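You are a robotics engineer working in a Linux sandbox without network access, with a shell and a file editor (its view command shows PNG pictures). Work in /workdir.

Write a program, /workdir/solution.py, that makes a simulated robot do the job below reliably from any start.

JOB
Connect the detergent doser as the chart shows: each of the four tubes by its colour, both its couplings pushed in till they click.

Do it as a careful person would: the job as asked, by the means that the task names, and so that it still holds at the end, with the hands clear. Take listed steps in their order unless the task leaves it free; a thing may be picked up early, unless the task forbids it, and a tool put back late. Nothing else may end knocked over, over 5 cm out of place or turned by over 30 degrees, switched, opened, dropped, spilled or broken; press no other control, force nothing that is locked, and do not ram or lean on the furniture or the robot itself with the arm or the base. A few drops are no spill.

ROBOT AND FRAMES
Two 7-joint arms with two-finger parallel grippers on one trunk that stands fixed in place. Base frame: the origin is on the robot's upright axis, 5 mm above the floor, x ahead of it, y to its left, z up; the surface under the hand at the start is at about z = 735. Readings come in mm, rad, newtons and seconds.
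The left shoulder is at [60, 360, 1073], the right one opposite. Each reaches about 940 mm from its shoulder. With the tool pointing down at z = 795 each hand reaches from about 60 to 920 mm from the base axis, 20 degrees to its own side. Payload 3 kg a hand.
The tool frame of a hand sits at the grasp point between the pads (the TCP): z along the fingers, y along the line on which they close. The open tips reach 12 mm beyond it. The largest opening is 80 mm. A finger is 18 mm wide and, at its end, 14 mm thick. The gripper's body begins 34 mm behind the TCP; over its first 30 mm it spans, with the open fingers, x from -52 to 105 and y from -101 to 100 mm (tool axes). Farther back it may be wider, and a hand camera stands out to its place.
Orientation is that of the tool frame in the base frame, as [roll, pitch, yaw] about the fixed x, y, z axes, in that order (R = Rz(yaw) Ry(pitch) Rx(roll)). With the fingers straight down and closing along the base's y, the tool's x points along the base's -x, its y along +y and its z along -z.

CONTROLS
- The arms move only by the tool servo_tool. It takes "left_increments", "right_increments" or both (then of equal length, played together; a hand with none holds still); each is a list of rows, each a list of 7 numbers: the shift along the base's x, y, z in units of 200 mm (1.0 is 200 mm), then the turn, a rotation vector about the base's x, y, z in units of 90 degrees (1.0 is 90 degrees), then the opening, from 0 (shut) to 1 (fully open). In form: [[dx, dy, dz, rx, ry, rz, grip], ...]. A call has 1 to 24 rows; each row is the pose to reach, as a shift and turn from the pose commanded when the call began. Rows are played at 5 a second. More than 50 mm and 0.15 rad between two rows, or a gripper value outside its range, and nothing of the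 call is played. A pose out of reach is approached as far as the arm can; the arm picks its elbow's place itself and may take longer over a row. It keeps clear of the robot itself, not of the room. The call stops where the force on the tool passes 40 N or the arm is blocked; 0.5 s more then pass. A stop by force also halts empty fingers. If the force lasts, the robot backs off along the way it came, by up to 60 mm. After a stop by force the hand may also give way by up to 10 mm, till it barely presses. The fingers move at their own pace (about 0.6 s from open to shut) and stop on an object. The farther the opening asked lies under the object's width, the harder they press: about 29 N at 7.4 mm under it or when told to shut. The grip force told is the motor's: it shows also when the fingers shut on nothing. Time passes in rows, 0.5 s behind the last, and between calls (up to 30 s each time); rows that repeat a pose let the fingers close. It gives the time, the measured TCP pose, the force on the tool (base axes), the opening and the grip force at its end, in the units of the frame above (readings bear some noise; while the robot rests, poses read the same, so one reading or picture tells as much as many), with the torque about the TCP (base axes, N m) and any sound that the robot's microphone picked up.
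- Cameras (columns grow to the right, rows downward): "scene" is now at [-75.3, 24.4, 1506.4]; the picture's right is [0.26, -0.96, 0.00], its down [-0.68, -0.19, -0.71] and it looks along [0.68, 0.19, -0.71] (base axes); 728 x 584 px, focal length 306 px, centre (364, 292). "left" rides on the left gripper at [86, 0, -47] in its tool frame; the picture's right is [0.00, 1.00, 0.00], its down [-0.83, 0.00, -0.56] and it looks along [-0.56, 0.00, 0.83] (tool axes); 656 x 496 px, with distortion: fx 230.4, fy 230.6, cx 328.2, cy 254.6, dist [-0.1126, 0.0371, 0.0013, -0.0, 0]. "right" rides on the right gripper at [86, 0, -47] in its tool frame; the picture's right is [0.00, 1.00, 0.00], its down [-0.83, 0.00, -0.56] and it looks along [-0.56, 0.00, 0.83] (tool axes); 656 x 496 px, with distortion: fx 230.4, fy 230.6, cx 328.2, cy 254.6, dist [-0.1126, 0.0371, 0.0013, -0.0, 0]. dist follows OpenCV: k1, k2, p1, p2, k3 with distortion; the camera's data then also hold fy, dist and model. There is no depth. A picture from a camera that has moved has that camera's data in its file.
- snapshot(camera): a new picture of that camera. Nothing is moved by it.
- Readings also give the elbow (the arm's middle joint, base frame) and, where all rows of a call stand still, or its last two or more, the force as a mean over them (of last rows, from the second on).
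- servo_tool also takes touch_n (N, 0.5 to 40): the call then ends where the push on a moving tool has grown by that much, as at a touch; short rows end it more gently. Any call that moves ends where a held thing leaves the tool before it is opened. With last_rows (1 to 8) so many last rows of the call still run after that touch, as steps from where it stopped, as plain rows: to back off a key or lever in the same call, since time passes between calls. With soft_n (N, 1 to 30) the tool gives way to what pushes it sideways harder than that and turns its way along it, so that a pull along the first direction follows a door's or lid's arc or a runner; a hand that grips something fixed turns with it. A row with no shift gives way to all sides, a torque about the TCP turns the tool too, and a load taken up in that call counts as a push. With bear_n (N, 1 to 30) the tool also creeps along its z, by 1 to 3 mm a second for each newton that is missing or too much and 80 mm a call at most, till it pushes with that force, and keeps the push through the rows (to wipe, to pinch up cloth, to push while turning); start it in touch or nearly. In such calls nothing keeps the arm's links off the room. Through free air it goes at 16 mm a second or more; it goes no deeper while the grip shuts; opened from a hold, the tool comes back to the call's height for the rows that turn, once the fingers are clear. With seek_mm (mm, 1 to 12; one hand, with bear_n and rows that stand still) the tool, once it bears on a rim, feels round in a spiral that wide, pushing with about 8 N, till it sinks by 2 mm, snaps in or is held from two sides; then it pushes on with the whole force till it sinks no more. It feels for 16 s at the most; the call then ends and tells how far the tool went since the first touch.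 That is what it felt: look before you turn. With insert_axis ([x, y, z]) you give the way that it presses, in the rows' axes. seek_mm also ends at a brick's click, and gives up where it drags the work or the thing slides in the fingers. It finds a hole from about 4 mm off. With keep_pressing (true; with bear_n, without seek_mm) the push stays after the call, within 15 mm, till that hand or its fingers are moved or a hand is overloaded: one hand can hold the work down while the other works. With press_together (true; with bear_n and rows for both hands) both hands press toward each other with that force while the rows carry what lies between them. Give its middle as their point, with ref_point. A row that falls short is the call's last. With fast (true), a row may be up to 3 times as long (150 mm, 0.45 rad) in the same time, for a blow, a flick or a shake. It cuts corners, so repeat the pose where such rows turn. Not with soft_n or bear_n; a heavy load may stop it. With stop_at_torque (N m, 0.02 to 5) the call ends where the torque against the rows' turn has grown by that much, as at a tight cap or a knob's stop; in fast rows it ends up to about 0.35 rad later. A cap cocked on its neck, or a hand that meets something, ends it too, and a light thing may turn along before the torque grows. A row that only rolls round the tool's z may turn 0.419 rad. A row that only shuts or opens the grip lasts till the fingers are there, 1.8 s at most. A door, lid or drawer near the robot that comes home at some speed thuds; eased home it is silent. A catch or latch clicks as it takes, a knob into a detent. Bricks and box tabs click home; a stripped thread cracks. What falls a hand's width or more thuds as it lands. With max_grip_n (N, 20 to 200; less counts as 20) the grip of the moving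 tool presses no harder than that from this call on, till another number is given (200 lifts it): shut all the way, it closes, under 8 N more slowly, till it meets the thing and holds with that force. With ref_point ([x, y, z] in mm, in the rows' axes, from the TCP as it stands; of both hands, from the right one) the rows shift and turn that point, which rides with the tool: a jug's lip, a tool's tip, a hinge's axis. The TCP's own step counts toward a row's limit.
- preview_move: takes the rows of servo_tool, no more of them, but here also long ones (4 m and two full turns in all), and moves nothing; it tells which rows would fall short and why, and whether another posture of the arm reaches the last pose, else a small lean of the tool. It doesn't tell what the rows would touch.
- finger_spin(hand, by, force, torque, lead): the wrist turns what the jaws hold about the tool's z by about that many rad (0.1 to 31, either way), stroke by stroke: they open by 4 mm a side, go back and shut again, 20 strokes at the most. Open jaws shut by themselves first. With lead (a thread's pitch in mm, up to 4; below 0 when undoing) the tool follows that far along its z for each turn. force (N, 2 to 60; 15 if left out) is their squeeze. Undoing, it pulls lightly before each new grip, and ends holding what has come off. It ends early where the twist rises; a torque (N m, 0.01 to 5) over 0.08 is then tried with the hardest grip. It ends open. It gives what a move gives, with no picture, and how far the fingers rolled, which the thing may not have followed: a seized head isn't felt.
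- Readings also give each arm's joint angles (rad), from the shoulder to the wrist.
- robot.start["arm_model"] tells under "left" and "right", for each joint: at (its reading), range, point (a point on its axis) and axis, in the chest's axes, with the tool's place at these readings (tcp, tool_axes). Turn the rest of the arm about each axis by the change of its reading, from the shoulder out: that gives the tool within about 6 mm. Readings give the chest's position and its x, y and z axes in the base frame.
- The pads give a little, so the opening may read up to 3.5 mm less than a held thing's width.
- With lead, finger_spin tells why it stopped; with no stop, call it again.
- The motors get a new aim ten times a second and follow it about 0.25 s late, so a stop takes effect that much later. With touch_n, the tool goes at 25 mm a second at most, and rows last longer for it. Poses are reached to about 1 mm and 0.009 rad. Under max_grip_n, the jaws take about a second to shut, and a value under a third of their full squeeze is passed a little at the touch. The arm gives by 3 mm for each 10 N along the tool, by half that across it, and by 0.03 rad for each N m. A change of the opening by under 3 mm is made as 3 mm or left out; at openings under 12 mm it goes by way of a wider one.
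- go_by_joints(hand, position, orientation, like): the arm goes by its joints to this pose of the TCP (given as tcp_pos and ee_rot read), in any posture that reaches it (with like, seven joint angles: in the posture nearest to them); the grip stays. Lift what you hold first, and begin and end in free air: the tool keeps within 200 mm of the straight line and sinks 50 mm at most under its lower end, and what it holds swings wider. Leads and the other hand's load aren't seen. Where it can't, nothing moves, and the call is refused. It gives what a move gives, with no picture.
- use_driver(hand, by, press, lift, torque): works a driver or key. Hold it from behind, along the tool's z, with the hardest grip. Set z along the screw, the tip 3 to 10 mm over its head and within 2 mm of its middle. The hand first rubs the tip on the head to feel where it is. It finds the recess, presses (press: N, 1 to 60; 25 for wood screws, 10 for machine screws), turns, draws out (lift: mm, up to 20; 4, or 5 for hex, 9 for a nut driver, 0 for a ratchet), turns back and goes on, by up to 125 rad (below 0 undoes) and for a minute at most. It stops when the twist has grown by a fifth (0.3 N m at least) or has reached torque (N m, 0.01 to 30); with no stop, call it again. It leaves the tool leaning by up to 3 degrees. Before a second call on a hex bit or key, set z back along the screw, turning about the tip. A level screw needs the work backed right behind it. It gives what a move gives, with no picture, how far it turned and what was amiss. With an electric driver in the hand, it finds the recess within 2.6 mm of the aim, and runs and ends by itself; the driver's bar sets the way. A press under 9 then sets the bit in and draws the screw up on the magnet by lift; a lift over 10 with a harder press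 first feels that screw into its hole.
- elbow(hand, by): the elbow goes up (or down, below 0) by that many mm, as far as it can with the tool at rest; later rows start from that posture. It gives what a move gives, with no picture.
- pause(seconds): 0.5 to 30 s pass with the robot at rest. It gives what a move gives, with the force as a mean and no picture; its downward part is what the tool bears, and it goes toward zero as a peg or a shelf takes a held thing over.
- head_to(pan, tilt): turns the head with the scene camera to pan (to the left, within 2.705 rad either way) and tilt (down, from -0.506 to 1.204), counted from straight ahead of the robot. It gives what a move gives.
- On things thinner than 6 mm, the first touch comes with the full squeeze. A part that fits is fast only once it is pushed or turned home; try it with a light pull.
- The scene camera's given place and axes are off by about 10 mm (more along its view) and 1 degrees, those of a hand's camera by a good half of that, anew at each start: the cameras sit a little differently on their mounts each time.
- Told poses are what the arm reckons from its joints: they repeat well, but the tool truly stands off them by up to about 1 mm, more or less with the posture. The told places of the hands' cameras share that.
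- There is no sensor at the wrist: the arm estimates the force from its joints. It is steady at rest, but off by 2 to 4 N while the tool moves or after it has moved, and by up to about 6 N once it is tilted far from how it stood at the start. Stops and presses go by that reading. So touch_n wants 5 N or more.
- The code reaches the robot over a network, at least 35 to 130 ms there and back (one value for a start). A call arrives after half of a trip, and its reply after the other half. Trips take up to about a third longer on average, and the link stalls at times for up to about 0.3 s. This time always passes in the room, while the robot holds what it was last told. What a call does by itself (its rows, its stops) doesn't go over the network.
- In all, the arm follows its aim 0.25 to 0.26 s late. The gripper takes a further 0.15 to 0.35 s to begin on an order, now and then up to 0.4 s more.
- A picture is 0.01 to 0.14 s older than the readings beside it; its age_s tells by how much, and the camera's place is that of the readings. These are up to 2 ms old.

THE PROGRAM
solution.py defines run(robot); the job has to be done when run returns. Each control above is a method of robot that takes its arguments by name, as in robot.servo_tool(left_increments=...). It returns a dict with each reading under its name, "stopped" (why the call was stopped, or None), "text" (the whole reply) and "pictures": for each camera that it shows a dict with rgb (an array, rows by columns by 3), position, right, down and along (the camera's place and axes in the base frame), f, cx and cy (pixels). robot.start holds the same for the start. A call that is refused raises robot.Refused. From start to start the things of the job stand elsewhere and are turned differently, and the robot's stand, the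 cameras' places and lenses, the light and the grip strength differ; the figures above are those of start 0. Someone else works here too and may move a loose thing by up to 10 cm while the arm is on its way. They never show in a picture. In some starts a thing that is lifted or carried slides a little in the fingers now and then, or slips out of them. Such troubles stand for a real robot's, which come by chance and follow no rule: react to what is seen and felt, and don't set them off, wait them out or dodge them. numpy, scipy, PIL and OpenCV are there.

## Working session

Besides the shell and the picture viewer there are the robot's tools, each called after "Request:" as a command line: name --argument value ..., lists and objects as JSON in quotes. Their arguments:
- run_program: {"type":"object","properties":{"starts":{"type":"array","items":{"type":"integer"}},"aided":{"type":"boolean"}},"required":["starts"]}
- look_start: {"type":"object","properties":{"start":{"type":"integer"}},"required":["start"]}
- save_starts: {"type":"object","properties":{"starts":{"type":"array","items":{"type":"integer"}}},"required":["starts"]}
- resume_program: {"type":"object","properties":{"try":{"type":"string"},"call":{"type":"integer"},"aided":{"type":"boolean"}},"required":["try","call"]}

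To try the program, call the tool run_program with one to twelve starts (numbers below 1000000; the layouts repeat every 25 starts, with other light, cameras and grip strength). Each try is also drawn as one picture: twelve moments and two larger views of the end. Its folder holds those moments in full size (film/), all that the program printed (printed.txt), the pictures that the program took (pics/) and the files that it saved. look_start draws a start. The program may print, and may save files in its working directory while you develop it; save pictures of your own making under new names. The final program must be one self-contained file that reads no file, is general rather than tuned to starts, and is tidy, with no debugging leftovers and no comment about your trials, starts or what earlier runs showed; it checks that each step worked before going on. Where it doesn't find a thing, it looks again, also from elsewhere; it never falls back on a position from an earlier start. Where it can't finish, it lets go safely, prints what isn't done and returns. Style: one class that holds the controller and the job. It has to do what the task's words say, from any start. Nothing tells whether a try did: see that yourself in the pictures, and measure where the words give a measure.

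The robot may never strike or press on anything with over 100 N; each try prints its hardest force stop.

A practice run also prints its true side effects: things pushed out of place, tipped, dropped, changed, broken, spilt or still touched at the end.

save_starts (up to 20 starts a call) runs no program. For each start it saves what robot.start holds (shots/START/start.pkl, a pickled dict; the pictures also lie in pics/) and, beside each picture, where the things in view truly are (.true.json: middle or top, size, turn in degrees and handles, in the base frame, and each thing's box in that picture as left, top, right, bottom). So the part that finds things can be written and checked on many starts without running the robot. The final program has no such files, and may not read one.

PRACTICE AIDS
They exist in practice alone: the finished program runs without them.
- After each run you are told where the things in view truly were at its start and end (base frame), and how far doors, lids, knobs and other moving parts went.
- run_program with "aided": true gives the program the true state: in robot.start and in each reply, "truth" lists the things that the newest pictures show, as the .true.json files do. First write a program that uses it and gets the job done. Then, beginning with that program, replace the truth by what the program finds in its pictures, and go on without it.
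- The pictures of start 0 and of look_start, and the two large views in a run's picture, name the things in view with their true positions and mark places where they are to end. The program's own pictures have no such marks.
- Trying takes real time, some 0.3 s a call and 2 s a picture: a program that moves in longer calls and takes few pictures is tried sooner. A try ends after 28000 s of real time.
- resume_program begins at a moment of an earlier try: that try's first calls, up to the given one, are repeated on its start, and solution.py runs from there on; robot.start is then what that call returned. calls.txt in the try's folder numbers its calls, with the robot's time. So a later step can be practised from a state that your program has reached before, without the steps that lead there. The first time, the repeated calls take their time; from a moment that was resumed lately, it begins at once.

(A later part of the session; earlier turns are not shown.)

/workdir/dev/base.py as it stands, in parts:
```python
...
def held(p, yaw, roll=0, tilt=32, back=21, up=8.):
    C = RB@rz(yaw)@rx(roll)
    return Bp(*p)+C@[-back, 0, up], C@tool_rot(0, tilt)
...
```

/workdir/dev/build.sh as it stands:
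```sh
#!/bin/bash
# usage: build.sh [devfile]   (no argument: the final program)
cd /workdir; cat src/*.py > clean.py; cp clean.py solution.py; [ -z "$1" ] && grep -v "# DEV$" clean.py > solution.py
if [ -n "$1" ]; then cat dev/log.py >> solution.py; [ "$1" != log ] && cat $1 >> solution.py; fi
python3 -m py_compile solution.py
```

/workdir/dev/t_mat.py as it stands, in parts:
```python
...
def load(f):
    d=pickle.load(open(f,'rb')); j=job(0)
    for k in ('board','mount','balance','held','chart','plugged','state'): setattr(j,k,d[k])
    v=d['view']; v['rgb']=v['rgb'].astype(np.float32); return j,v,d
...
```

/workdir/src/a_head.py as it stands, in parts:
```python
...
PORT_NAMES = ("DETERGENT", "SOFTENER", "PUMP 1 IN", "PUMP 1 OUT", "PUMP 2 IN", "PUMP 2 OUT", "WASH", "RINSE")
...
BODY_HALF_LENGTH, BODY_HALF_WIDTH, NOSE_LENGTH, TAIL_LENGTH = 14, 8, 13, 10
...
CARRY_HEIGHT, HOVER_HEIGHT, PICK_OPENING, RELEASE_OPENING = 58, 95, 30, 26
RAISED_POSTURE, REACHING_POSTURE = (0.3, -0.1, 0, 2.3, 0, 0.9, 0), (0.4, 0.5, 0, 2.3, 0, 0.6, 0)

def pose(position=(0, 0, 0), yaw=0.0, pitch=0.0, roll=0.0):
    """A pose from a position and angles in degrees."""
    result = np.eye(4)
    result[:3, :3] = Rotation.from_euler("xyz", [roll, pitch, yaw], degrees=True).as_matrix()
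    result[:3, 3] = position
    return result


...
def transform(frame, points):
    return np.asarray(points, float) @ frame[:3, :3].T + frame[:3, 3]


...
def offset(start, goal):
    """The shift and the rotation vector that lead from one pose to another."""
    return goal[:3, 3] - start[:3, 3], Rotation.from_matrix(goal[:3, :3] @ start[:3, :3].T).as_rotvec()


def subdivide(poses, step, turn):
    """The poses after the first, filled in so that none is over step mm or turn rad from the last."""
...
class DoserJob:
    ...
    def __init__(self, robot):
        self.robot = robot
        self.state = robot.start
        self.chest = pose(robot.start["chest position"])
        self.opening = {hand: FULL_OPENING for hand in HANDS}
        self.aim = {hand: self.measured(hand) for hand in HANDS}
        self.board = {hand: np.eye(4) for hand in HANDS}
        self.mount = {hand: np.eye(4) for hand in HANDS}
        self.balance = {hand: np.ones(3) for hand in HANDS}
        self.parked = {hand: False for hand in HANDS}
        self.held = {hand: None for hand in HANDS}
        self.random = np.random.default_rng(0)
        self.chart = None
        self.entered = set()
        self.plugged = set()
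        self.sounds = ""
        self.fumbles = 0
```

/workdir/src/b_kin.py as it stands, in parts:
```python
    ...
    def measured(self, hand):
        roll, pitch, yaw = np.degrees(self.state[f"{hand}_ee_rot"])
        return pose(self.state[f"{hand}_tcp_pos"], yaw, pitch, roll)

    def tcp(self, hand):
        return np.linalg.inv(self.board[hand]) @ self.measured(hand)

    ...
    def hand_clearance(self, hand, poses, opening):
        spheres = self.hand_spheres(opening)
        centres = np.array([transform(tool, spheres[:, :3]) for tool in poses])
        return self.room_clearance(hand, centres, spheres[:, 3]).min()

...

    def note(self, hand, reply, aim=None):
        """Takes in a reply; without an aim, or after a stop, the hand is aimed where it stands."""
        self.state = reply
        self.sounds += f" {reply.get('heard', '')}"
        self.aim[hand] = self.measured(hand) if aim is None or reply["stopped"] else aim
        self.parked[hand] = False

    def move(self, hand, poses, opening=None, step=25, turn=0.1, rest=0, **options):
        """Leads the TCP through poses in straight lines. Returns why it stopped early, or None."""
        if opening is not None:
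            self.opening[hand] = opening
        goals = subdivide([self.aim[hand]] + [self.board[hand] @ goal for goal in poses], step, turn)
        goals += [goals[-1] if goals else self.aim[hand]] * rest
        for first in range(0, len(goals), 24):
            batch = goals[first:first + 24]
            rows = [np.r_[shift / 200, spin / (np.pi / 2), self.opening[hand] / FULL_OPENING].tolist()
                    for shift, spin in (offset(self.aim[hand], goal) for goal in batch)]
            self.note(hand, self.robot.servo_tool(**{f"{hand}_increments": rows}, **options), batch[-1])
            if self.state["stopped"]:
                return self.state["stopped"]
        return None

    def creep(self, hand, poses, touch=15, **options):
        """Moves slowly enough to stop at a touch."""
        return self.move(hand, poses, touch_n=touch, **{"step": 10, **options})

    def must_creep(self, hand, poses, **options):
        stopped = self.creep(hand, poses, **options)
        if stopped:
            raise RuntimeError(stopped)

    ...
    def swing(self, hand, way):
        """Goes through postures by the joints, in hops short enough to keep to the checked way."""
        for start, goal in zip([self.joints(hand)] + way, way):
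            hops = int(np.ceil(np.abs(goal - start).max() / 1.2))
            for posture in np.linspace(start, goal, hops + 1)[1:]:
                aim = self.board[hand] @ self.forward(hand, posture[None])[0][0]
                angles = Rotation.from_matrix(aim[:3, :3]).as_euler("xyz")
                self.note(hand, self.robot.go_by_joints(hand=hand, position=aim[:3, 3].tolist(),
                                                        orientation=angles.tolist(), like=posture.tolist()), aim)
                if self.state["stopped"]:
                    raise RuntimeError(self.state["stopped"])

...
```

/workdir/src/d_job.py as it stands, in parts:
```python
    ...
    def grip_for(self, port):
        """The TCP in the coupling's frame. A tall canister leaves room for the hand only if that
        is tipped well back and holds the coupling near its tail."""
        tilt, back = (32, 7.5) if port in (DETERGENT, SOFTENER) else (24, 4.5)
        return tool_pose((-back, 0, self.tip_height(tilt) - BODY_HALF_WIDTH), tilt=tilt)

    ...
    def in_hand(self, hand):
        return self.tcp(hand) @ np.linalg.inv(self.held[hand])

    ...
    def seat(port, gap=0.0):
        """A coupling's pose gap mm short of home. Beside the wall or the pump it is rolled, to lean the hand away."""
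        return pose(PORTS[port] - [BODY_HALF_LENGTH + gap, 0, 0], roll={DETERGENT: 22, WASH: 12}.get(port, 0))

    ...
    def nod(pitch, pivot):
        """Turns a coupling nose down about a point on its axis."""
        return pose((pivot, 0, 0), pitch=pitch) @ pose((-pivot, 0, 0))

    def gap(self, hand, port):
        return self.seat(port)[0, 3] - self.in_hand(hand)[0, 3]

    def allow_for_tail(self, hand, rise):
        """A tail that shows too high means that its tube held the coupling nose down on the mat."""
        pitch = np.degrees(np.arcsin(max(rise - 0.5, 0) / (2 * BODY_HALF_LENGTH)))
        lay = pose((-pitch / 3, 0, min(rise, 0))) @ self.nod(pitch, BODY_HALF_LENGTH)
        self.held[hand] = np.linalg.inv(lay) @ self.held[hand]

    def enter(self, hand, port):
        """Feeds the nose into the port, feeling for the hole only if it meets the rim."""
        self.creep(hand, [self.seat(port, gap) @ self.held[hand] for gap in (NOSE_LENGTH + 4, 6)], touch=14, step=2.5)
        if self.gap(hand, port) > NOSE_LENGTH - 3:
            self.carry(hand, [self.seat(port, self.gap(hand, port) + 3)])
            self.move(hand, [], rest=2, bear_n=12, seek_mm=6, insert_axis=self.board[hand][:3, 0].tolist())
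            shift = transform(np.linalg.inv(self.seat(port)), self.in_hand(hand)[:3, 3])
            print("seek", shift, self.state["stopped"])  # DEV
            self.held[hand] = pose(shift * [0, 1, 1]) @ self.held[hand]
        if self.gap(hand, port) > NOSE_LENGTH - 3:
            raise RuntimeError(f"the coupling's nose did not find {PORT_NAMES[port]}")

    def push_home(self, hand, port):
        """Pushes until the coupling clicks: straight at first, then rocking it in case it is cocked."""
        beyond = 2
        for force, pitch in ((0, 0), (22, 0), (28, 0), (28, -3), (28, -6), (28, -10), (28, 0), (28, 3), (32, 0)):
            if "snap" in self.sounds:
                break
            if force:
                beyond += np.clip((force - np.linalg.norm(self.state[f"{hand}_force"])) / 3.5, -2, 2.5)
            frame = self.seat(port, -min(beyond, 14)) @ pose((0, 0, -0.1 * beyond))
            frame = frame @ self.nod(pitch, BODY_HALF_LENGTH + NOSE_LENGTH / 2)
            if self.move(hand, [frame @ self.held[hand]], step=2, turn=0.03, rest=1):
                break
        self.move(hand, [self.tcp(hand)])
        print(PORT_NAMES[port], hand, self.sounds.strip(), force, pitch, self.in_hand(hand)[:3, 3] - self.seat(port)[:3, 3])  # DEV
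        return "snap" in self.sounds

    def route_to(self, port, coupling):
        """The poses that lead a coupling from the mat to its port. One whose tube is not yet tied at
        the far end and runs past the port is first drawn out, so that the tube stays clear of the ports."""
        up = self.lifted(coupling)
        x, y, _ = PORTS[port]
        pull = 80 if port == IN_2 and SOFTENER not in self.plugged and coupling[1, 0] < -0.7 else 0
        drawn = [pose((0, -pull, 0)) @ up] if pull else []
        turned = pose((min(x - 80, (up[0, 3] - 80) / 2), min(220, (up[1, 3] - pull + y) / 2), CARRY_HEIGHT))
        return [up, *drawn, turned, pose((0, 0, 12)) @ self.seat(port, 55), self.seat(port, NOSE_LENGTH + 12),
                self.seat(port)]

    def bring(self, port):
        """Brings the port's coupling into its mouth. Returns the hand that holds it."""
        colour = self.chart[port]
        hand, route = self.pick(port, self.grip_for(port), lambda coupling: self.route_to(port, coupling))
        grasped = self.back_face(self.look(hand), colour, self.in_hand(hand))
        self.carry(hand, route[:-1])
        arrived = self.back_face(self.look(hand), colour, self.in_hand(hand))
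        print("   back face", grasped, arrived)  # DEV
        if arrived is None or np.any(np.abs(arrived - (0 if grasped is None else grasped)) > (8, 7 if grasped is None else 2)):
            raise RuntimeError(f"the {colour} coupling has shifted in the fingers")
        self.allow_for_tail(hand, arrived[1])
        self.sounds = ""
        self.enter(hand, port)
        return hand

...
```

```bash
cd /workdir && for r in 009_start1 009_start4 009_start7; do echo == $r; grep -B4 "snap'" runs/$r/trace.txt | sed 's/ q\[[^]]*\]//' | cut -c1-110; done; grep -h "stopped" runs/00[5-9]*/trace.txt | sed "s/.*'stopped': //" | cut -c1-330 | sed 's/row [0-9]*/row/; s/[0-9.]* N/N/g' | sort | uniq -c | sort -rn | head
```

```text
== 009_start1
#46 t67.5 servo l p[-46.8 261.6  49.8] F[1.1 3.4 0.3] gap 15.1/37.1 {'touch_n': 15} 
#47 snap left bring
#48 t70.0 servo l p[-29.6 262.2  50.1] F[-5.6  1.4 -0.8] gap 15.1/36.9 {'touch_n': 14} 
#49 t71.7 servo l p[-24.8 262.2  50.2] F[-14.3   1.    1.8] gap 15.1/36.8  
#50 t72.9 servo l p[-21.9 262.4  50.1] F[-13.8   1.2   3.7] gap 15.1/36.0  {'heard': 'snap'}
--
#93 snap left bring
#94 t180.6 servo l p[-26.7 -27.2  50.4] F[-5.3  1.9  3.2] gap 15.1/36.8 {'touch_n': 14} 
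#95 t182.4 servo l p[-21.6 -27.2  50.6] F[-14.2   2.    5.2] gap 15.1/36.9  
#96 t183.4 servo l p[-19.6 -27.1  50.7] F[-13.8   3.    5.2] gap 15.1/36.8  
#97 t184.5 servo l p[-17.5 -27.1  50.6] F[-14.4   2.3   6.6] gap 15.1/37.0  {'heard': 'snap'}
--
#119 snap left bring
#120 t232.2 servo l p[-29.6 164.8  53.1] F[-5.4  3.1  0.4] gap 15.3/37.1 {'touch_n': 14} 
#121 t234.0 servo l p[-24.4 164.7  53.6] F[-13.8   3.3   2.9] gap 15.3/37.2  
#122 t235.2 servo l p[-24.  164.8  53.5] F[-16.5   2.8   4.2] gap 15.3/37.1  
#123 t236.5 servo l p[-20.  165.   53.3] F[-14.2   2.6   3.6] gap 15.3/36.9  {'heard': 'snap'}
--
#140 snap left bring
#141 t272.7 servo l p[-25.6  66.6  53.1] F[-5.3  2.2 -0.6] gap 15.1/36.9 {'touch_n': 14} 
#142 t274.5 servo l p[-22.   66.8  53.2] F[-17.8   3.5   3.2] gap 15.1/37.2  
#143 t275.5 servo l p[-20.4  66.8  53.3] F[-14.6   2.5   2.7] gap 15.1/37.1  
#144 t276.7 servo l p[-17.9  67.   53.4] F[-15.9   2.8   3.9] gap 15.1/37.2  {'heard': 'snap'}
--
#160 snap left bring
#161 t309.1 servo l p[-26.7 -67.3  50.2] F[-5.3  1.7  0.9] gap 15.3/37.2 {'touch_n': 14} 
#162 t310.9 servo l p[-22.  -67.2  50.3] F[-17.5   2.9   4.2] gap 15.3/36.9  
#163 t311.9 servo l p[-20.1 -67.1  50.3] F[-15.2   1.9   3.9] gap 15.3/36.3  
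#164 t313.1 servo l p[-18.  -67.4  50.4] F[-16.3   2.9   4.5] gap 15.3/37.1  {'heard': 'snap'}
--
#183 t354.3 servo r p[  -1.1 -248.4   49.3] F[-6.3 -1.9  1.5] gap 15.3/37.2 {'touch_n': 14} 
#184 t356.1 servo r p[   4.2 -248.3   49.8] F[-15.6  -2.9   4.4] gap 15.3/36.6  
#185 t357.1 servo r p[   5.  -248.1   50. ] F[-18.9  -3.8   5. ] gap 15.3/37.3  
#186 t358.2 servo r p[   7.6 -248.2   49.9] F[-17.   -4.1   5. ] gap 15.3/36.9  
#187 t359.4 servo r p[   9.1 -248.2   48.9] F[-21.7  -4.5   5.5] gap 15.3/37.4  {'heard': 'snap'}
--
#205 snap left bring
#206 t400.0 servo l p[-27.   26.7  50.3] F[-6.6  3.7  2. ] gap 15.3/37.0 {'touch_n': 14} 
#207 t401.8 servo l p[-21.9  26.8  50.5] F[-17.    4.8   5.1] gap 15.3/36.9  
#208 t402.8 servo l p[-20.6  26.9  50.5] F[-15.3   4.6   4.2] gap 15.3/37.6  
#209 t403.9 servo l p[-17.9  26.8  50.5] F[-15.7   4.4   4.1] gap 15.3/37.3  {'heard': 'snap'}
--
#227 snap left bring
#228 t439.4 servo l p[  -1.8 -193.6   50.4] F[-7.4  5.3  3.5] gap 15.1/37.1 {'touch_n': 14} 
#229 t441.2 servo l p[   3.3 -193.6   50.4] F[-16.2   6.1   5.1] gap 15.1/36.8  
#230 t442.1 servo l p[   5.6 -193.8   50.6] F[-13.6   6.6   4.5] gap 15.1/37.6  
#231 t443.3 servo l p[   7.5 -193.7   50.4] F[-15.4   8.1   6.1] gap 15.1/37.2  {'heard': 'snap'}
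== 009_start4
#47 snap left bring
#48 t71.8 servo l p[-29.3 261.7  49.6] F[-6.  -1.6 -3.1] gap 15.2/35.8 {'touch_n': 14} 
#49 t73.6 servo l p[-24.4 261.5  50. ] F[-14.9  -5.   -2.1] gap 15.2/36.2  
#50 t74.6 servo l p[-22.1 261.5  49.9] F[-14.3  -3.7  -2.2] gap 15.2/35.9  
#51 t75.8 servo l p[-20.  261.2  49.9] F[-15.5  -3.   -0.8] gap 15.2/35.6  {'heard': 'snap'}
--
#89 snap left bring
#90 t170.8 servo l p[-27.  -27.1  49.7] F[-5.7  0.3 -0.3] gap 15.2/35.9 {'touch_n': 14} 
#91 t172.6 servo l p[-22.2 -27.4  49.9] F[-16.3  -0.3   2.5] gap 15.2/36.5  
#92 t173.6 servo l p[-19.5 -27.4  50. ] F[-14.2   0.3   1.3] gap 15.2/36.2  
#93 t174.7 servo l p[-17.6 -27.4  49.8] F[-16.7   0.4   3.5] gap 15.2/36.3  {'heard': 'snap'}
--
#108 snap left bring
#109 t202.5 servo l p[-29.3 165.2  50.8] F[-5.4  0.2 -0.9] gap 15.2/35.6 {'touch_n': 14} 
#110 t204.3 servo l p[-24.6 164.8  50.6] F[-15.7  -2.1  -0.9] gap 15.2/36.2  
#111 t205.3 servo l p[-23.8 164.9  50.8] F[-19.2  -3.3  -0.3] gap 15.2/36.5  
#112 t206.5 servo l p[-20.  164.8  50.7] F[-16.4  -2.2   1.9] gap 15.2/35.3  {'heard': 'snap'}
--
#131 snap left bring
#132 t245.4 servo l p[-26.8  66.4  51.3] F[-5.2 -0.5 -0.4] gap 15.2/35.8 {'touch_n': 14} 
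#133 t247.2 servo l p[-21.7  66.5  52. ] F[-15.8  -0.9   1.1] gap 15.2/35.8  
#134 t248.1 servo l p[-20.9  66.4  52.1] F[-19.1   0.6   1.4] gap 15.2/35.9  
#135 t249.3 servo l p[-17.4  66.5  52. ] F[-16.7   0.4   0.9] gap 15.2/36.0  {'heard': 'snap'}
--
#152 snap left bring
#153 t281.2 servo l p[-26.6 -67.4  49.7] F[-7.6  0.7  1. ] gap 15.2/36.0 {'touch_n': 14} 
#154 t283.0 servo l p[-22.3 -67.3  49.9] F[-16.6   0.1   1.9] gap 15.2/35.7  
#155 t284.0 servo l p[-19.8 -67.3  50.1] F[-14.   -0.2   0.9] gap 15.2/35.9  
#156 t285.2 servo l p[-17.8 -67.4  50. ] F[-17.5   1.5   4.4] gap 15.2/36.1  {'heard': 'snap'}
--
#171 t317.9 servo l p[ -18.8 -248.    49.6] F[ 0.6  1.4 -0.1] gap 15.2/36.0 {'touch_n': 15} 
#172 snap left bring
#173 t320.5 servo l p[  -0.5 -248.6   48.3] F[-5.5  0.1 -0.6] gap 15.2/35.6 {'touch_n': 14} 
#174 t322.4 servo l p[   4.2 -248.7   48.8] F[-14.    1.9   0.5] gap 15.2/35.6  
#175 t323.6 servo l p[   7.3 -248.7   48.6] F[-13.7   1.8   2.3] gap 15.2/35.9  {'heard': 'snap'}
--
#190 snap left bring
#191 t357.4 servo l p[-25.8  26.7  49.6] F[-6.6  0.4  0.3] gap 15.2/36.3 {'touch_n': 14} 
#192 t359.1 servo l p[-22.1  26.3  49.8] F[-15.2   0.4   2.1] gap 15.2/35.9  
#193 t360.1 servo l p[-19.8  26.3  49.6] F[-16.    0.    2.5] gap 15.2/35.6  
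#194 t361.3 servo l p[-17.3  26.6  49.9] F[-17.2  -0.2   3.1] gap 15.2/36.3  {'heard': 'snap'}
--
#209 snap left bring
#210 t393.8 servo l p[  -2.  -194.3   49.8] F[-7.  -0.9  1. ] gap 15.2/35.8 {'touch_n': 14} 
#211 t395.6 servo l p[   3.4 -194.5   50. ] F[-15.7   0.8   3.3] gap 15.2/36.2  
#212 t396.6 servo l p[   5.5 -194.5   50.1] F[-15.1   1.3   2.6] gap 15.2/36.2  
#213 t397.8 servo l p[   7.7 -194.4   50.1] F[-16.4   1.    4.1] gap 15.2/35.6  {'heard': 'snap'}
== 009_start7
#50 t74.5 servo l p[-29.7 261.9  49.9] F[-8.8  0.6 -1.4] gap 15.4/32.6 {'touch_n': 14} 
#51 t76.3 servo l p[-24.5 261.6  50.1] F[-19.4  -1.6  -0.5] gap 15.4/32.8  
#52 t77.3 servo l p[-24.1 261.7  50.1] F[-21.3  -2.   -0.6] gap 15.4/33.4  
#53 t78.3 servo l p[-22.1 261.7  49.8] F[-19.2  -2.2   2.1] gap 15.4/32.6  
#54 t79.5 servo l p[-20.7 262.3  48.6] F[-20.9  -2.2   2.3] gap 15.4/32.8  {'heard': 'snap'}
--
#97 snap left bring
#98 t185.7 servo l p[-26.7 -27.1  49.7] F[-8.6  1.   0.8] gap 15.4/33.4 {'touch_n': 14} 
#99 t187.5 servo l p[-21.5 -27.2  50. ] F[-18.    1.8   2.3] gap 15.4/33.3  
#100 t188.5 servo l p[-21.4 -27.3  50. ] F[-19.7   2.    2.6] gap 15.4/32.9  
#101 t189.7 servo l p[-18.5 -27.3  49.8] F[-18.    0.9   3. ] gap 15.4/33.3  {'heard': 'snap'}
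--
#117 t217.3 servo l p[-29.6 165.3  50.1] F[-7.3 -0.1  0.2] gap 15.4/32.9 {'touch_n': 14} 
#118 t219.1 servo l p[-24.3 165.   50.5] F[-19.2   0.7   0.7] gap 15.4/32.9  
#119 t220.1 servo l p[-24.2 165.1  50.5] F[-19.2   0.7   0.8] gap 15.4/32.5  
#120 t221.3 servo l p[-21.4 164.8  50.9] F[-18.7   0.8   0.5] gap 15.4/33.3  
#121 t222.5 servo l p[-20.5 165.   49.7] F[-22.3   1.3   3.8] gap 15.4/33.2  {'heard': 'snap'}
--
#140 snap left bring
#141 t262.4 servo l p[-26.6  66.1  52.2] F[-8.   1.9 -0.1] gap 15.4/32.8 {'touch_n': 14} 
#142 t264.2 servo l p[-21.6  66.8  52. ] F[-18.4   2.3   2.3] gap 15.4/32.8  
#143 t265.2 servo l p[-21.3  66.8  52. ] F[-20.3   2.4   2.5] gap 15.4/32.8  
#144 t266.4 servo l p[-18.1  66.6  52.4] F[-18.8   2.9   1.7] gap 15.4/33.2  {'heard': 'snap'}
--
#179 snap left bring
#180 t330.6 servo l p[-27.1 -67.4  49.9] F[-8.1 -0.5  0.9] gap 15.4/33.3 {'touch_n': 14} 
#181 t332.4 servo l p[-22.9 -67.3  50.5] F[-17.7   1.4   2.2] gap 15.4/33.3  
#182 t333.4 servo l p[-22.  -67.5  50.7] F[-20.4   2.2   2.6] gap 15.4/33.5  
#183 t334.6 servo l p[-19.4 -67.3  50.3] F[-17.3   2.2   1.8] gap 15.4/32.6  {'heard': 'snap'}
--
#200 t369.6 servo l p[  -1.2 -248.5   49.3] F[-7.8  1.5  0. ] gap 15.4/33.2 {'touch_n': 14} 
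#201 t371.4 servo l p[   3.3 -248.4   49.2] F[-17.7   4.    2.5] gap 15.4/32.7  
#202 t372.4 servo l p[   3.8 -248.4   49.3] F[-19.7   4.8   2.4] gap 15.4/33.6  
#203 t373.6 servo l p[   6.5 -248.4   49.2] F[-18.1   5.7   3.3] gap 15.4/32.3  
#204 t374.8 servo l p[   8.  -248.5   48.2] F[-19.8   5.7   3.5] gap 15.4/33.0  {'heard': 'snap'}
--
#220 snap left bring
#221 t410.2 servo l p[-26.1  26.7  49.6] F[-6.7  0.1  0.9] gap 15.4/33.3 {'touch_n': 14} 
#222 t412.0 servo l p[-21.8  26.6  49.8] F[-16.8   0.2   2.3] gap 15.4/33.2  
#223 t412.9 servo l p[-21.2  26.7  49.9] F[-19.3   0.4   2.8] gap 15.4/32.7  
#224 t414.1 servo l p[-18.2  26.7  50. ] F[-17.6   0.9   3.3] gap 15.4/33.4  {'heard': 'snap'}
--
#247 t461.0 servo l p[   2.1 -194.2   47. ] F[-26.2   7.6   7.4] gap 15.4/32.7  
#248 t462.4 servo l p[   2.4 -194.    46.9] F[-24.    7.1  10.9] gap 15.4/33.3  
#249 t464.4 servo l p[   6.6 -194.8   50.1] F[-16.4   3.5   6.4] gap 15.4/32.9  
#250 t465.6 servo l p[   7.3 -194.8   51.3] F[-23.3   5.3   7.8] gap 15.4/32.8  
#251 t466.8 servo l p[   9.1 -194.9   50. ] F[-21.4   6.2   8.3] gap 15.4/33.1  {'heard': 'snap'}
      9 "stopped in row (left hand): the force on the tool changed by as much as was asked; the commanded pose now lies on the row's line, as far along as the tool got", 'stopped in row 6 (left hand)': "the force on the tool changed by as much as was asked; the commanded pose now lies on the row's line, as far along as the tool got"}
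      2 "stopped in row (right hand): the force on the tool changed by as much as was asked; the commanded pose now lies on the row's line, as far along as the tool got", 'stops so far': '1, the hardest at N', 'stopped in row 4 (right hand)': "the force on the tool changed by as much as was asked; the commanded pose now lies on th
      2 "stopped in row (left hand): the force on the tool changed by as much as was asked; the commanded pose now lies on the row's line, as far along as the tool got", 'stopped in row 9 (left hand)': "the force on the tool changed by as much as was asked; the commanded pose now lies on the row's line, as far along as the tool got"}
      2 "stopped in row (left hand): the force on the tool changed by as much as was asked; the commanded pose now lies on the row's line, as far along as the tool got", 'hardest press of base, trunk or arm so far': 'N', 'stops so far': 4, 'stopped in row 6 (left hand)': "the force on the tool changed by as much as was asked; the c
      2 "stopped in row (left hand): the force on the tool changed by as much as was asked; the commanded pose now lies on the row's line, as far along as the tool got", 'hardest press of base, trunk or arm so far': 'N', 'stops so far': '11, the hardest at N', 'stopped in row 6 (left hand)': "the force on the tool changed by as 
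      2 "stopped in row (left hand): the force on the tool changed by as much as was asked; the commanded pose now lies on the row's line, as far along as the tool got", 'hardest press of base, trunk or arm so far': 'N', 'stops so far': '11, the hardest at N', 'stopped in row 4 (left hand)': "the force on the tool changed by as 
      1 'stopped in row (right hand): the force on the tool passed its limit at N (the readings are from after the stop); the commanded pose is now the measured one', 'stops so far': '1, the hardest at N', 'stopped in row 5 (right hand)': 'the force on the tool passed its limit at N (the readings are from after the stop); 
      1 'stopped in row (right hand): it sank and bears again, or is held from two sides; the commanded pose is now the measured one', 'the right tool went since the first touch': [9.5, 0.2, 0.7], 'heard': 'snap', 'stopped in row 2 (right hand)': 'it sank and bears again, or is held from two sides; the commanded pose is now the measur
      1 'stopped in row (right hand): it sank and bears again, or is held from two sides; the commanded pose is now the measured one', 'the right tool went since the first touch': [6.7, 1.1, 1.0], 'stopped in row 2 (right hand)': 'it sank and bears again, or is held from two sides; the commanded pose is now the measured one'}
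      1 'stopped in row (left hand): the force on the tool passed its limit at N (the readings are from after the stop); the commanded pose is now the measured one', 'hardest press of base, trunk or arm so far': 'N', 'stops so far': '9, the hardest at N', 'stopped in row 3 (left hand)': 'the force on the tool passed its limit
```

```bash
cd /workdir && python3 - <<'E'
import re
p='src/b_kin.py'; s=open(p).read()
old=s[s.index('    def note(self, hand, reply, aim=None):'):s.index('    def move(self')]
new='''    def note(self, hand, reply, goals):
        """Takes in the reply to a move. A touch leaves the hand aimed on its line, other stops where it stands."""
        self.state = reply
        self.sounds += f" {reply.get('heard', '')}"
        self.parked[hand] = False
        here = self.measured(hand)
        if not reply["stopped"]:
            self.aim[hand] = goals[-1]
        elif "row's line" in reply["stopped"]:
            line = subdivide([self.aim[hand]] + goals, 0.4, 0.01)
            self.aim[hand] = min(line, key=lambda goal: np.linalg.norm(np.array(offset(here, goal)) * [[1], [100]]))
        else:
            self.aim[hand] = here

'''
s=s.replace(old,new)
s=s.replace('**options), batch[-1])','**options), batch)').replace('like=posture.tolist()), aim)','like=posture.tolist()), [aim])')
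open(p,'w').write(s)
p='src/d_job.py'; s=open(p).read()
old=s[s.index('    def allow_for_tail('):s.index('    def route_to(')]
new='''    def allow_for_tail(self, hand, rise):
        """A tail that shows too high was held up by its tube while the front edge lay on the mat.
        One that shows too low has sagged in the fingers, which raises the nose."""
        rise, pivot = (max(rise - 0.5, 0), BODY_HALF_LENGTH) if rise > -0.4 else (rise, 0)
        pitch = np.degrees(np.arctan2(rise, pivot + BODY_HALF_LENGTH))
        lay = pose((-max(pitch, 0) / 3, 0, 0)) @ self.nod(pitch, pivot)
        self.held[hand] = np.linalg.inv(lay) @ self.held[hand]

    def pushing_pose(self, hand, port, gap, pitch=0):
        """The TCP for a coupling gap mm short of home and nose down by pitch, as far as the hand has room."""
        for allowed in range(pitch, pitch - 12, -1):
            tool = self.nod(allowed, BODY_HALF_LENGTH + NOSE_LENGTH / 2) @ self.held[hand]
            if allowed < -9 or self.hand_clearance(hand, [self.seat(port) @ tool], 2 * BODY_HALF_WIDTH) > -1.5:
                break
        return self.seat(port, gap) @ tool

    def enter(self, hand, port):
        """Feeds the nose into the port, feeling for the hole only if it meets the rim."""
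        self.creep(hand, [self.pushing_pose(hand, port, gap) for gap in (NOSE_LENGTH + 4, 6)], touch=14, step=2.5)
        if self.gap(hand, port) > NOSE_LENGTH - 3:
            self.must_creep(hand, [self.pushing_pose(hand, port, self.gap(hand, port) + 3)])
            self.move(hand, [], rest=2, bear_n=12, seek_mm=6, insert_axis=self.board[hand][:3, 0].tolist())
            nose = transform(self.in_hand(hand), (BODY_HALF_LENGTH + NOSE_LENGTH, 0, 0))
            _, aside, above = transform(np.linalg.inv(self.seat(port)), nose)
            pitch = np.degrees(np.arctan2(above, 2 * BODY_HALF_LENGTH + NOSE_LENGTH))
            print("seek", aside, above, self.gap(hand, port), self.state["stopped"])  # DEV
            if self.gap(hand, port) > NOSE_LENGTH - 3:
                raise RuntimeError(f"the coupling's nose did not find {PORT_NAMES[port]}")
            self.held[hand] = pose((0, aside, 0)) @ self.nod(-pitch, -BODY_HALF_LENGTH) @ self.held[hand]

    def push_home(self, hand, port):
        """Pushes until the coupling clicks: straight at first, then rocking it in case it is cocked."""
        beyond = 2
        for force, pitch, lift in PUSHES:
            if "snap" in self.sounds:
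                break
            beyond = min(beyond + np.clip((force - np.linalg.norm(self.state[f"{hand}_force"])) / 3, -2, 2.5), 14)
            tool = pose((0, 0, lift - 0.1 * beyond)) @ self.pushing_pose(hand, port, -beyond, pitch)
            if self.move(hand, [tool], step=2, turn=0.03, rest=1):
                break
            last = force, pitch, lift, round(float(beyond), 1), round(float(np.linalg.norm(self.state[f"{hand}_force"])))  # DEV
        self.move(hand, [self.tcp(hand)])
        print(PORT_NAMES[port], hand, self.sounds.strip(), locals().get("last"), self.in_hand(hand)[:3, 3] - self.seat(port)[:3, 3])  # DEV
        return "snap" in self.sounds

'''
s=s.replace(old,new)
old=s[s.index('        if arrived is None or np.any'):s.index('        self.sounds = ""\n        self.enter')]
new='''        if grasped is not None and (arrived is None or np.any(np.abs(arrived - grasped) > (8, 2.2))):
            raise RuntimeError(f"the {colour} coupling has shifted in the fingers")
        if arrived is not None and not -2.2 < arrived[1] < 7:
            raise RuntimeError(f"the {colour} coupling sits askew in the fingers")
        self.allow_for_tail(hand, 0 if arrived is None else arrived[1])
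'''
s=s.replace(old,new)
open(p,'w').write(s)
p='src/a_head.py'; s=open(p).read()
s=s.replace('''RAISED_POSTURE, REACHING''','''# The pushes that are tried in turn until a coupling clicks: force, nose-down pitch and lift of the hand.
PUSHES = ((22, 0, 0), (28, 0, 0), (28, 0, 0), (28, -3, 0), (28, 3, 1), (28, -6, 0), (28, 6, 3),
          (28, -10, 0), (28, 6, 6), (30, 0, 0), (32, 0, 0))
RAISED_POSTURE, REACHING''')
open(p,'w').write(s)
E
cat dev/dry.py | head -80; dev/build.sh log; cat > /tmp/cl.py <<'E'
exec(open('dev/t_mat.py').read().split("if __name__")[0])
import glob
j,v,d=load(sorted(glob.glob('runs/009_start6/v*.pkl'))[-1])
for port in (0,1,2,6):
  for rise in (0,-1,-2,3):
    j.held['left']=j.grip_for(port); j.allow_for_tail('left',rise)
    out=[]
    for p in (0,-3,3,6):
        F=np.linalg.inv(j.seat(port))@j.pushing_pose('left',port,0,p)@np.linalg.inv(j.held['left']); out.append((round(float(-np.degrees(np.arcsin(F[2,0]))),1),transform(F,(27,0,0)).round(1).tolist()))
    print(PORT_NAMES[port],rise,out)
E
python3 /tmp/cl.py
```

```text
# kinematics-only stand-in: checks that the planner finds its ways on all saved layouts
exec(open('dev/t_mat.py').read().split("if __name__")[0])
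class Fake:
    class Refused(Exception): pass
    def __init__(s,i):
        s.start=pickle.load(open(f'shots/{i}/start.pkl','rb')); s.st={k:v for k,v in s.start.items() if k!='pictures'}; s.st['stopped']=None; s.t=0; s.n=0; s.hops=0
    def set(s,h,q):
        j=s.job; T=j.board[h]@j.forward(h,q[None])[0][0]
        s.st=dict(s.st); s.st[h+'_joint angles']=q; s.st[h+'_tcp_pos']=T[:3,3]; s.st[h+'_ee_rot']=Rotation.from_matrix(T[:3,:3]).as_euler('xyz'); s.n+=1; return s.st
    def go_by_joints(s,hand,position,orientation,like):
        c=s.job.arm_clearance(hand,np.linspace(s.job.joints(hand),like,10)).min()
        if c<3: print('   CLEAR swing',hand,round(c))
        s.t+=2.1; s.hops+=1; return s.set(hand,np.array(like))
    def servo_tool(s,**kw):
        h='left' if 'left_increments' in kw else 'right'; j=s.job; q=np.array(s.st[h+'_joint angles'],float)[None]
        for r in kw[h+'_increments']:
            r=np.array(r); g=j.aim[h].copy(); g[:3,3]+=r[:3]*200; g[:3,:3]=Rotation.from_rotvec(r[3:6]*np.pi/2).as_matrix()@g[:3,:3]
            if 'seek_mm' in kw: g[:3,3]+=18*np.array(kw['insert_axis'])
            for _ in range(4): q=q+j.joint_step(h,q,np.linalg.inv(j.board[h])@g)[0]
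            s.t+=.2
        s.t+=.6; s.st['heard']='snap' if len(kw)==1 else ''; s.st[h+'_finger_gap']=max(15.6,r[6]*80)
        lo,hi=np.transpose(s.start['arm_model'][h]['range'])
        if (q<lo).any() or (q>hi).any(): print('   LIMIT',q)
        if j.arm_clearance(h,q)[0]<3: print('   CLEAR',j.arm_clearance(h,q))
        return s.set(h,q[0])
class Dry(DoserJob):
    def setup(s,i):
        s.i=i; s.c={'pink':[(-63,220,90),(-63,-191,-90)],'orange':[(-110,161,90),(-110,-250,-90)],'blue':[(-157,221,90),(-157,-191,-90)],'green':[(-204,161,90),(-204,-251,-90)]}
        s.c={k:[s.lying(x) for x in v] for k,v in s.c.items()}; s.fixed=set()
    def locate_board(s): s.board={h:true_board(s.i) for h in HANDS}
    def calibrate(s,h): return []
    def read_chart(s,v): return ('blue','pink','blue','green','pink','orange','green','orange')
    def look(s,h): return h
    def back_face(s,*a): return np.zeros(2)
    def shows_coupling(s,*a): return True
    def loose_couplings(s,view,colour):
        eye=transform(s.tcp(view),(86,0,-47))
        return [f for k,f in enumerate(s.c[colour]) if (colour,k) not in s.fixed and np.linalg.norm(f[:2,3]-eye[:2])<1.2*eye[2]]
    def which(s,colour,f): return int(np.argmin([np.linalg.norm(g[:3,3]-f[:3,3]) for g in s.c[colour]]))
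    def confirm(s,hand,colour,coupling):
        r=super().confirm(hand,colour,coupling); s.cur=(colour,s.which(colour,coupling)); return r
    def rake(s,colour,coupling):
        super().rake(colour,coupling); k=s.which(colour,coupling); f=s.c[colour][k]
        s.c[colour][k]=s.lying((f[0,3]-(45 if f[1,3]>0 else 25),f[1,3],heading(f))); print('   raked',colour)
    def carry(s,hand,frames,**kw):
        super().carry(hand,frames,**kw); c,k=s.cur
        for f in frames:
            s.c[c][k]=f
            if (c,1-k) not in s.fixed:
                a=transform(f,(-70,0,0)); g=s.c[c][1-k]; d=g[:2,3]-a[:2]; L=np.linalg.norm(d); M=342 if abs(f[1,0])>.9 else 315
                if L>M: s.c[c][1-k]=s.lying((*(a[:2]+d/L*M),np.degrees(np.arctan2(d[1],d[0]))))
    def let_go(s,hand):
        f=s.tcp(hand)@np.linalg.inv(s.held[hand]); super().let_go(hand)
        if f[2,3]>25: s.fixed.add(s.cur)
        else: s.c[s.cur[0]][s.cur[1]]=s.lying((f[0,3],f[1,3],heading(f)))
if __name__=='__main__':
  for i in map(int,sys.argv[1:]):
    r=Fake(i); j=r.job=Dry(r); j.setup(i); t=time.time(); print('==',i)
    try: j.run()
    except RuntimeError as e: print('   FAIL',e)
    print('   sim',round(r.t),'calls',r.n,'hops',r.hops,'cpu',round(time.time()-t))
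DETERGENT 0 [(0.0, [27.0, -0.0, -0.0]), (-3.0, [27.0, -0.0, 0.3]), (3.0, [27.0, -0.0, -0.3]), (3.0, [27.0, -0.0, -0.3])]
DETERGENT -1 [(-1.0, [27.0, -0.0, 0.1]), (-3.0, [27.0, -0.0, 0.3]), (-1.0, [27.0, -0.0, 0.1]), (-1.0, [27.0, -0.0, 0.1])]
DETERGENT -2 [(-5.0, [27.0, -0.0, 0.6]), (-5.0, [27.0, -0.0, 0.6]), (-5.0, [27.0, -0.0, 0.6]), (-5.0, [27.0, -0.0, 0.6])]
DETERGENT 3 [(-0.0, [27.0, -0.0, -0.0]), (-3.0, [27.0, -0.0, 0.3]), (3.0, [27.0, -0.0, -0.3]), (6.0, [27.0, -0.0, -0.7])]
SOFTENER 0 [(-0.0, [27.0, 0.0, -0.0]), (-3.0, [27.0, 0.0, 0.3]), (3.0, [27.0, 0.0, -0.3]), (3.0, [27.0, 0.0, -0.3])]
SOFTENER -1 [(-1.0, [27.0, 0.0, 0.1]), (-3.0, [27.0, 0.0, 0.3]), (-1.0, [27.0, 0.0, 0.1]), (-1.0, [27.0, 0.0, 0.1])]
SOFTENER -2 [(-5.0, [27.0, 0.0, 0.6]), (-5.0, [27.0, 0.0, 0.6]), (-5.0, [27.0, 0.0, 0.6]), (-5.0, [27.0, 0.0, 0.6])]
SOFTENER 3 [(-0.0, [27.0, 0.0, -0.0]), (-3.0, [27.0, 0.0, 0.3]), (3.0, [27.0, 0.0, -0.3]), (6.0, [27.0, 0.0, -0.7])]
PUMP 1 IN 0 [(-0.0, [27.0, 0.0, 0.0]), (-3.0, [27.0, 0.0, 0.3]), (3.0, [27.0, 0.0, -0.3]), (6.0, [27.0, 0.0, -0.7])]
PUMP 1 IN -1 [(-0.0, [27.0, 0.0, -0.0]), (-3.0, [27.0, 0.0, 0.3]), (3.0, [27.0, 0.0, -0.3]), (6.0, [27.0, 0.0, -0.7])]
PUMP 1 IN -2 [(0.0, [27.0, 0.0, -0.0]), (-3.0, [27.0, 0.0, 0.3]), (3.0, [27.0, 0.0, -0.3]), (6.0, [27.0, 0.0, -0.7])]
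PUMP 1 IN 3 [(0.0, [27.0, 0.0, -0.0]), (-3.0, [27.0, 0.0, 0.3]), (3.0, [27.0, 0.0, -0.3]), (6.0, [27.0, 0.0, -0.7])]
WASH 0 [(-0.0, [27.0, -0.0, 0.0]), (-3.0, [27.0, 0.0, 0.3]), (3.0, [27.0, -0.0, -0.3]), (6.0, [27.0, -0.0, -0.7])]
WASH -1 [(-0.0, [27.0, -0.0, 0.0]), (-3.0, [27.0, -0.0, 0.3]), (3.0, [27.0, -0.0, -0.3]), (6.0, [27.0, -0.0, -0.7])]
WASH -2 [(0.0, [27.0, -0.0, -0.0]), (-3.0, [27.0, -0.0, 0.3]), (3.0, [27.0, -0.0, -0.3]), (6.0, [27.0, -0.0, -0.7])]
WASH 3 [(0.0, [27.0, -0.0, -0.0]), (-3.0, [27.0, -0.0, 0.3]), (3.0, [27.0, -0.0, -0.3]), (6.0, [27.0, -0.0, -0.7])]
```

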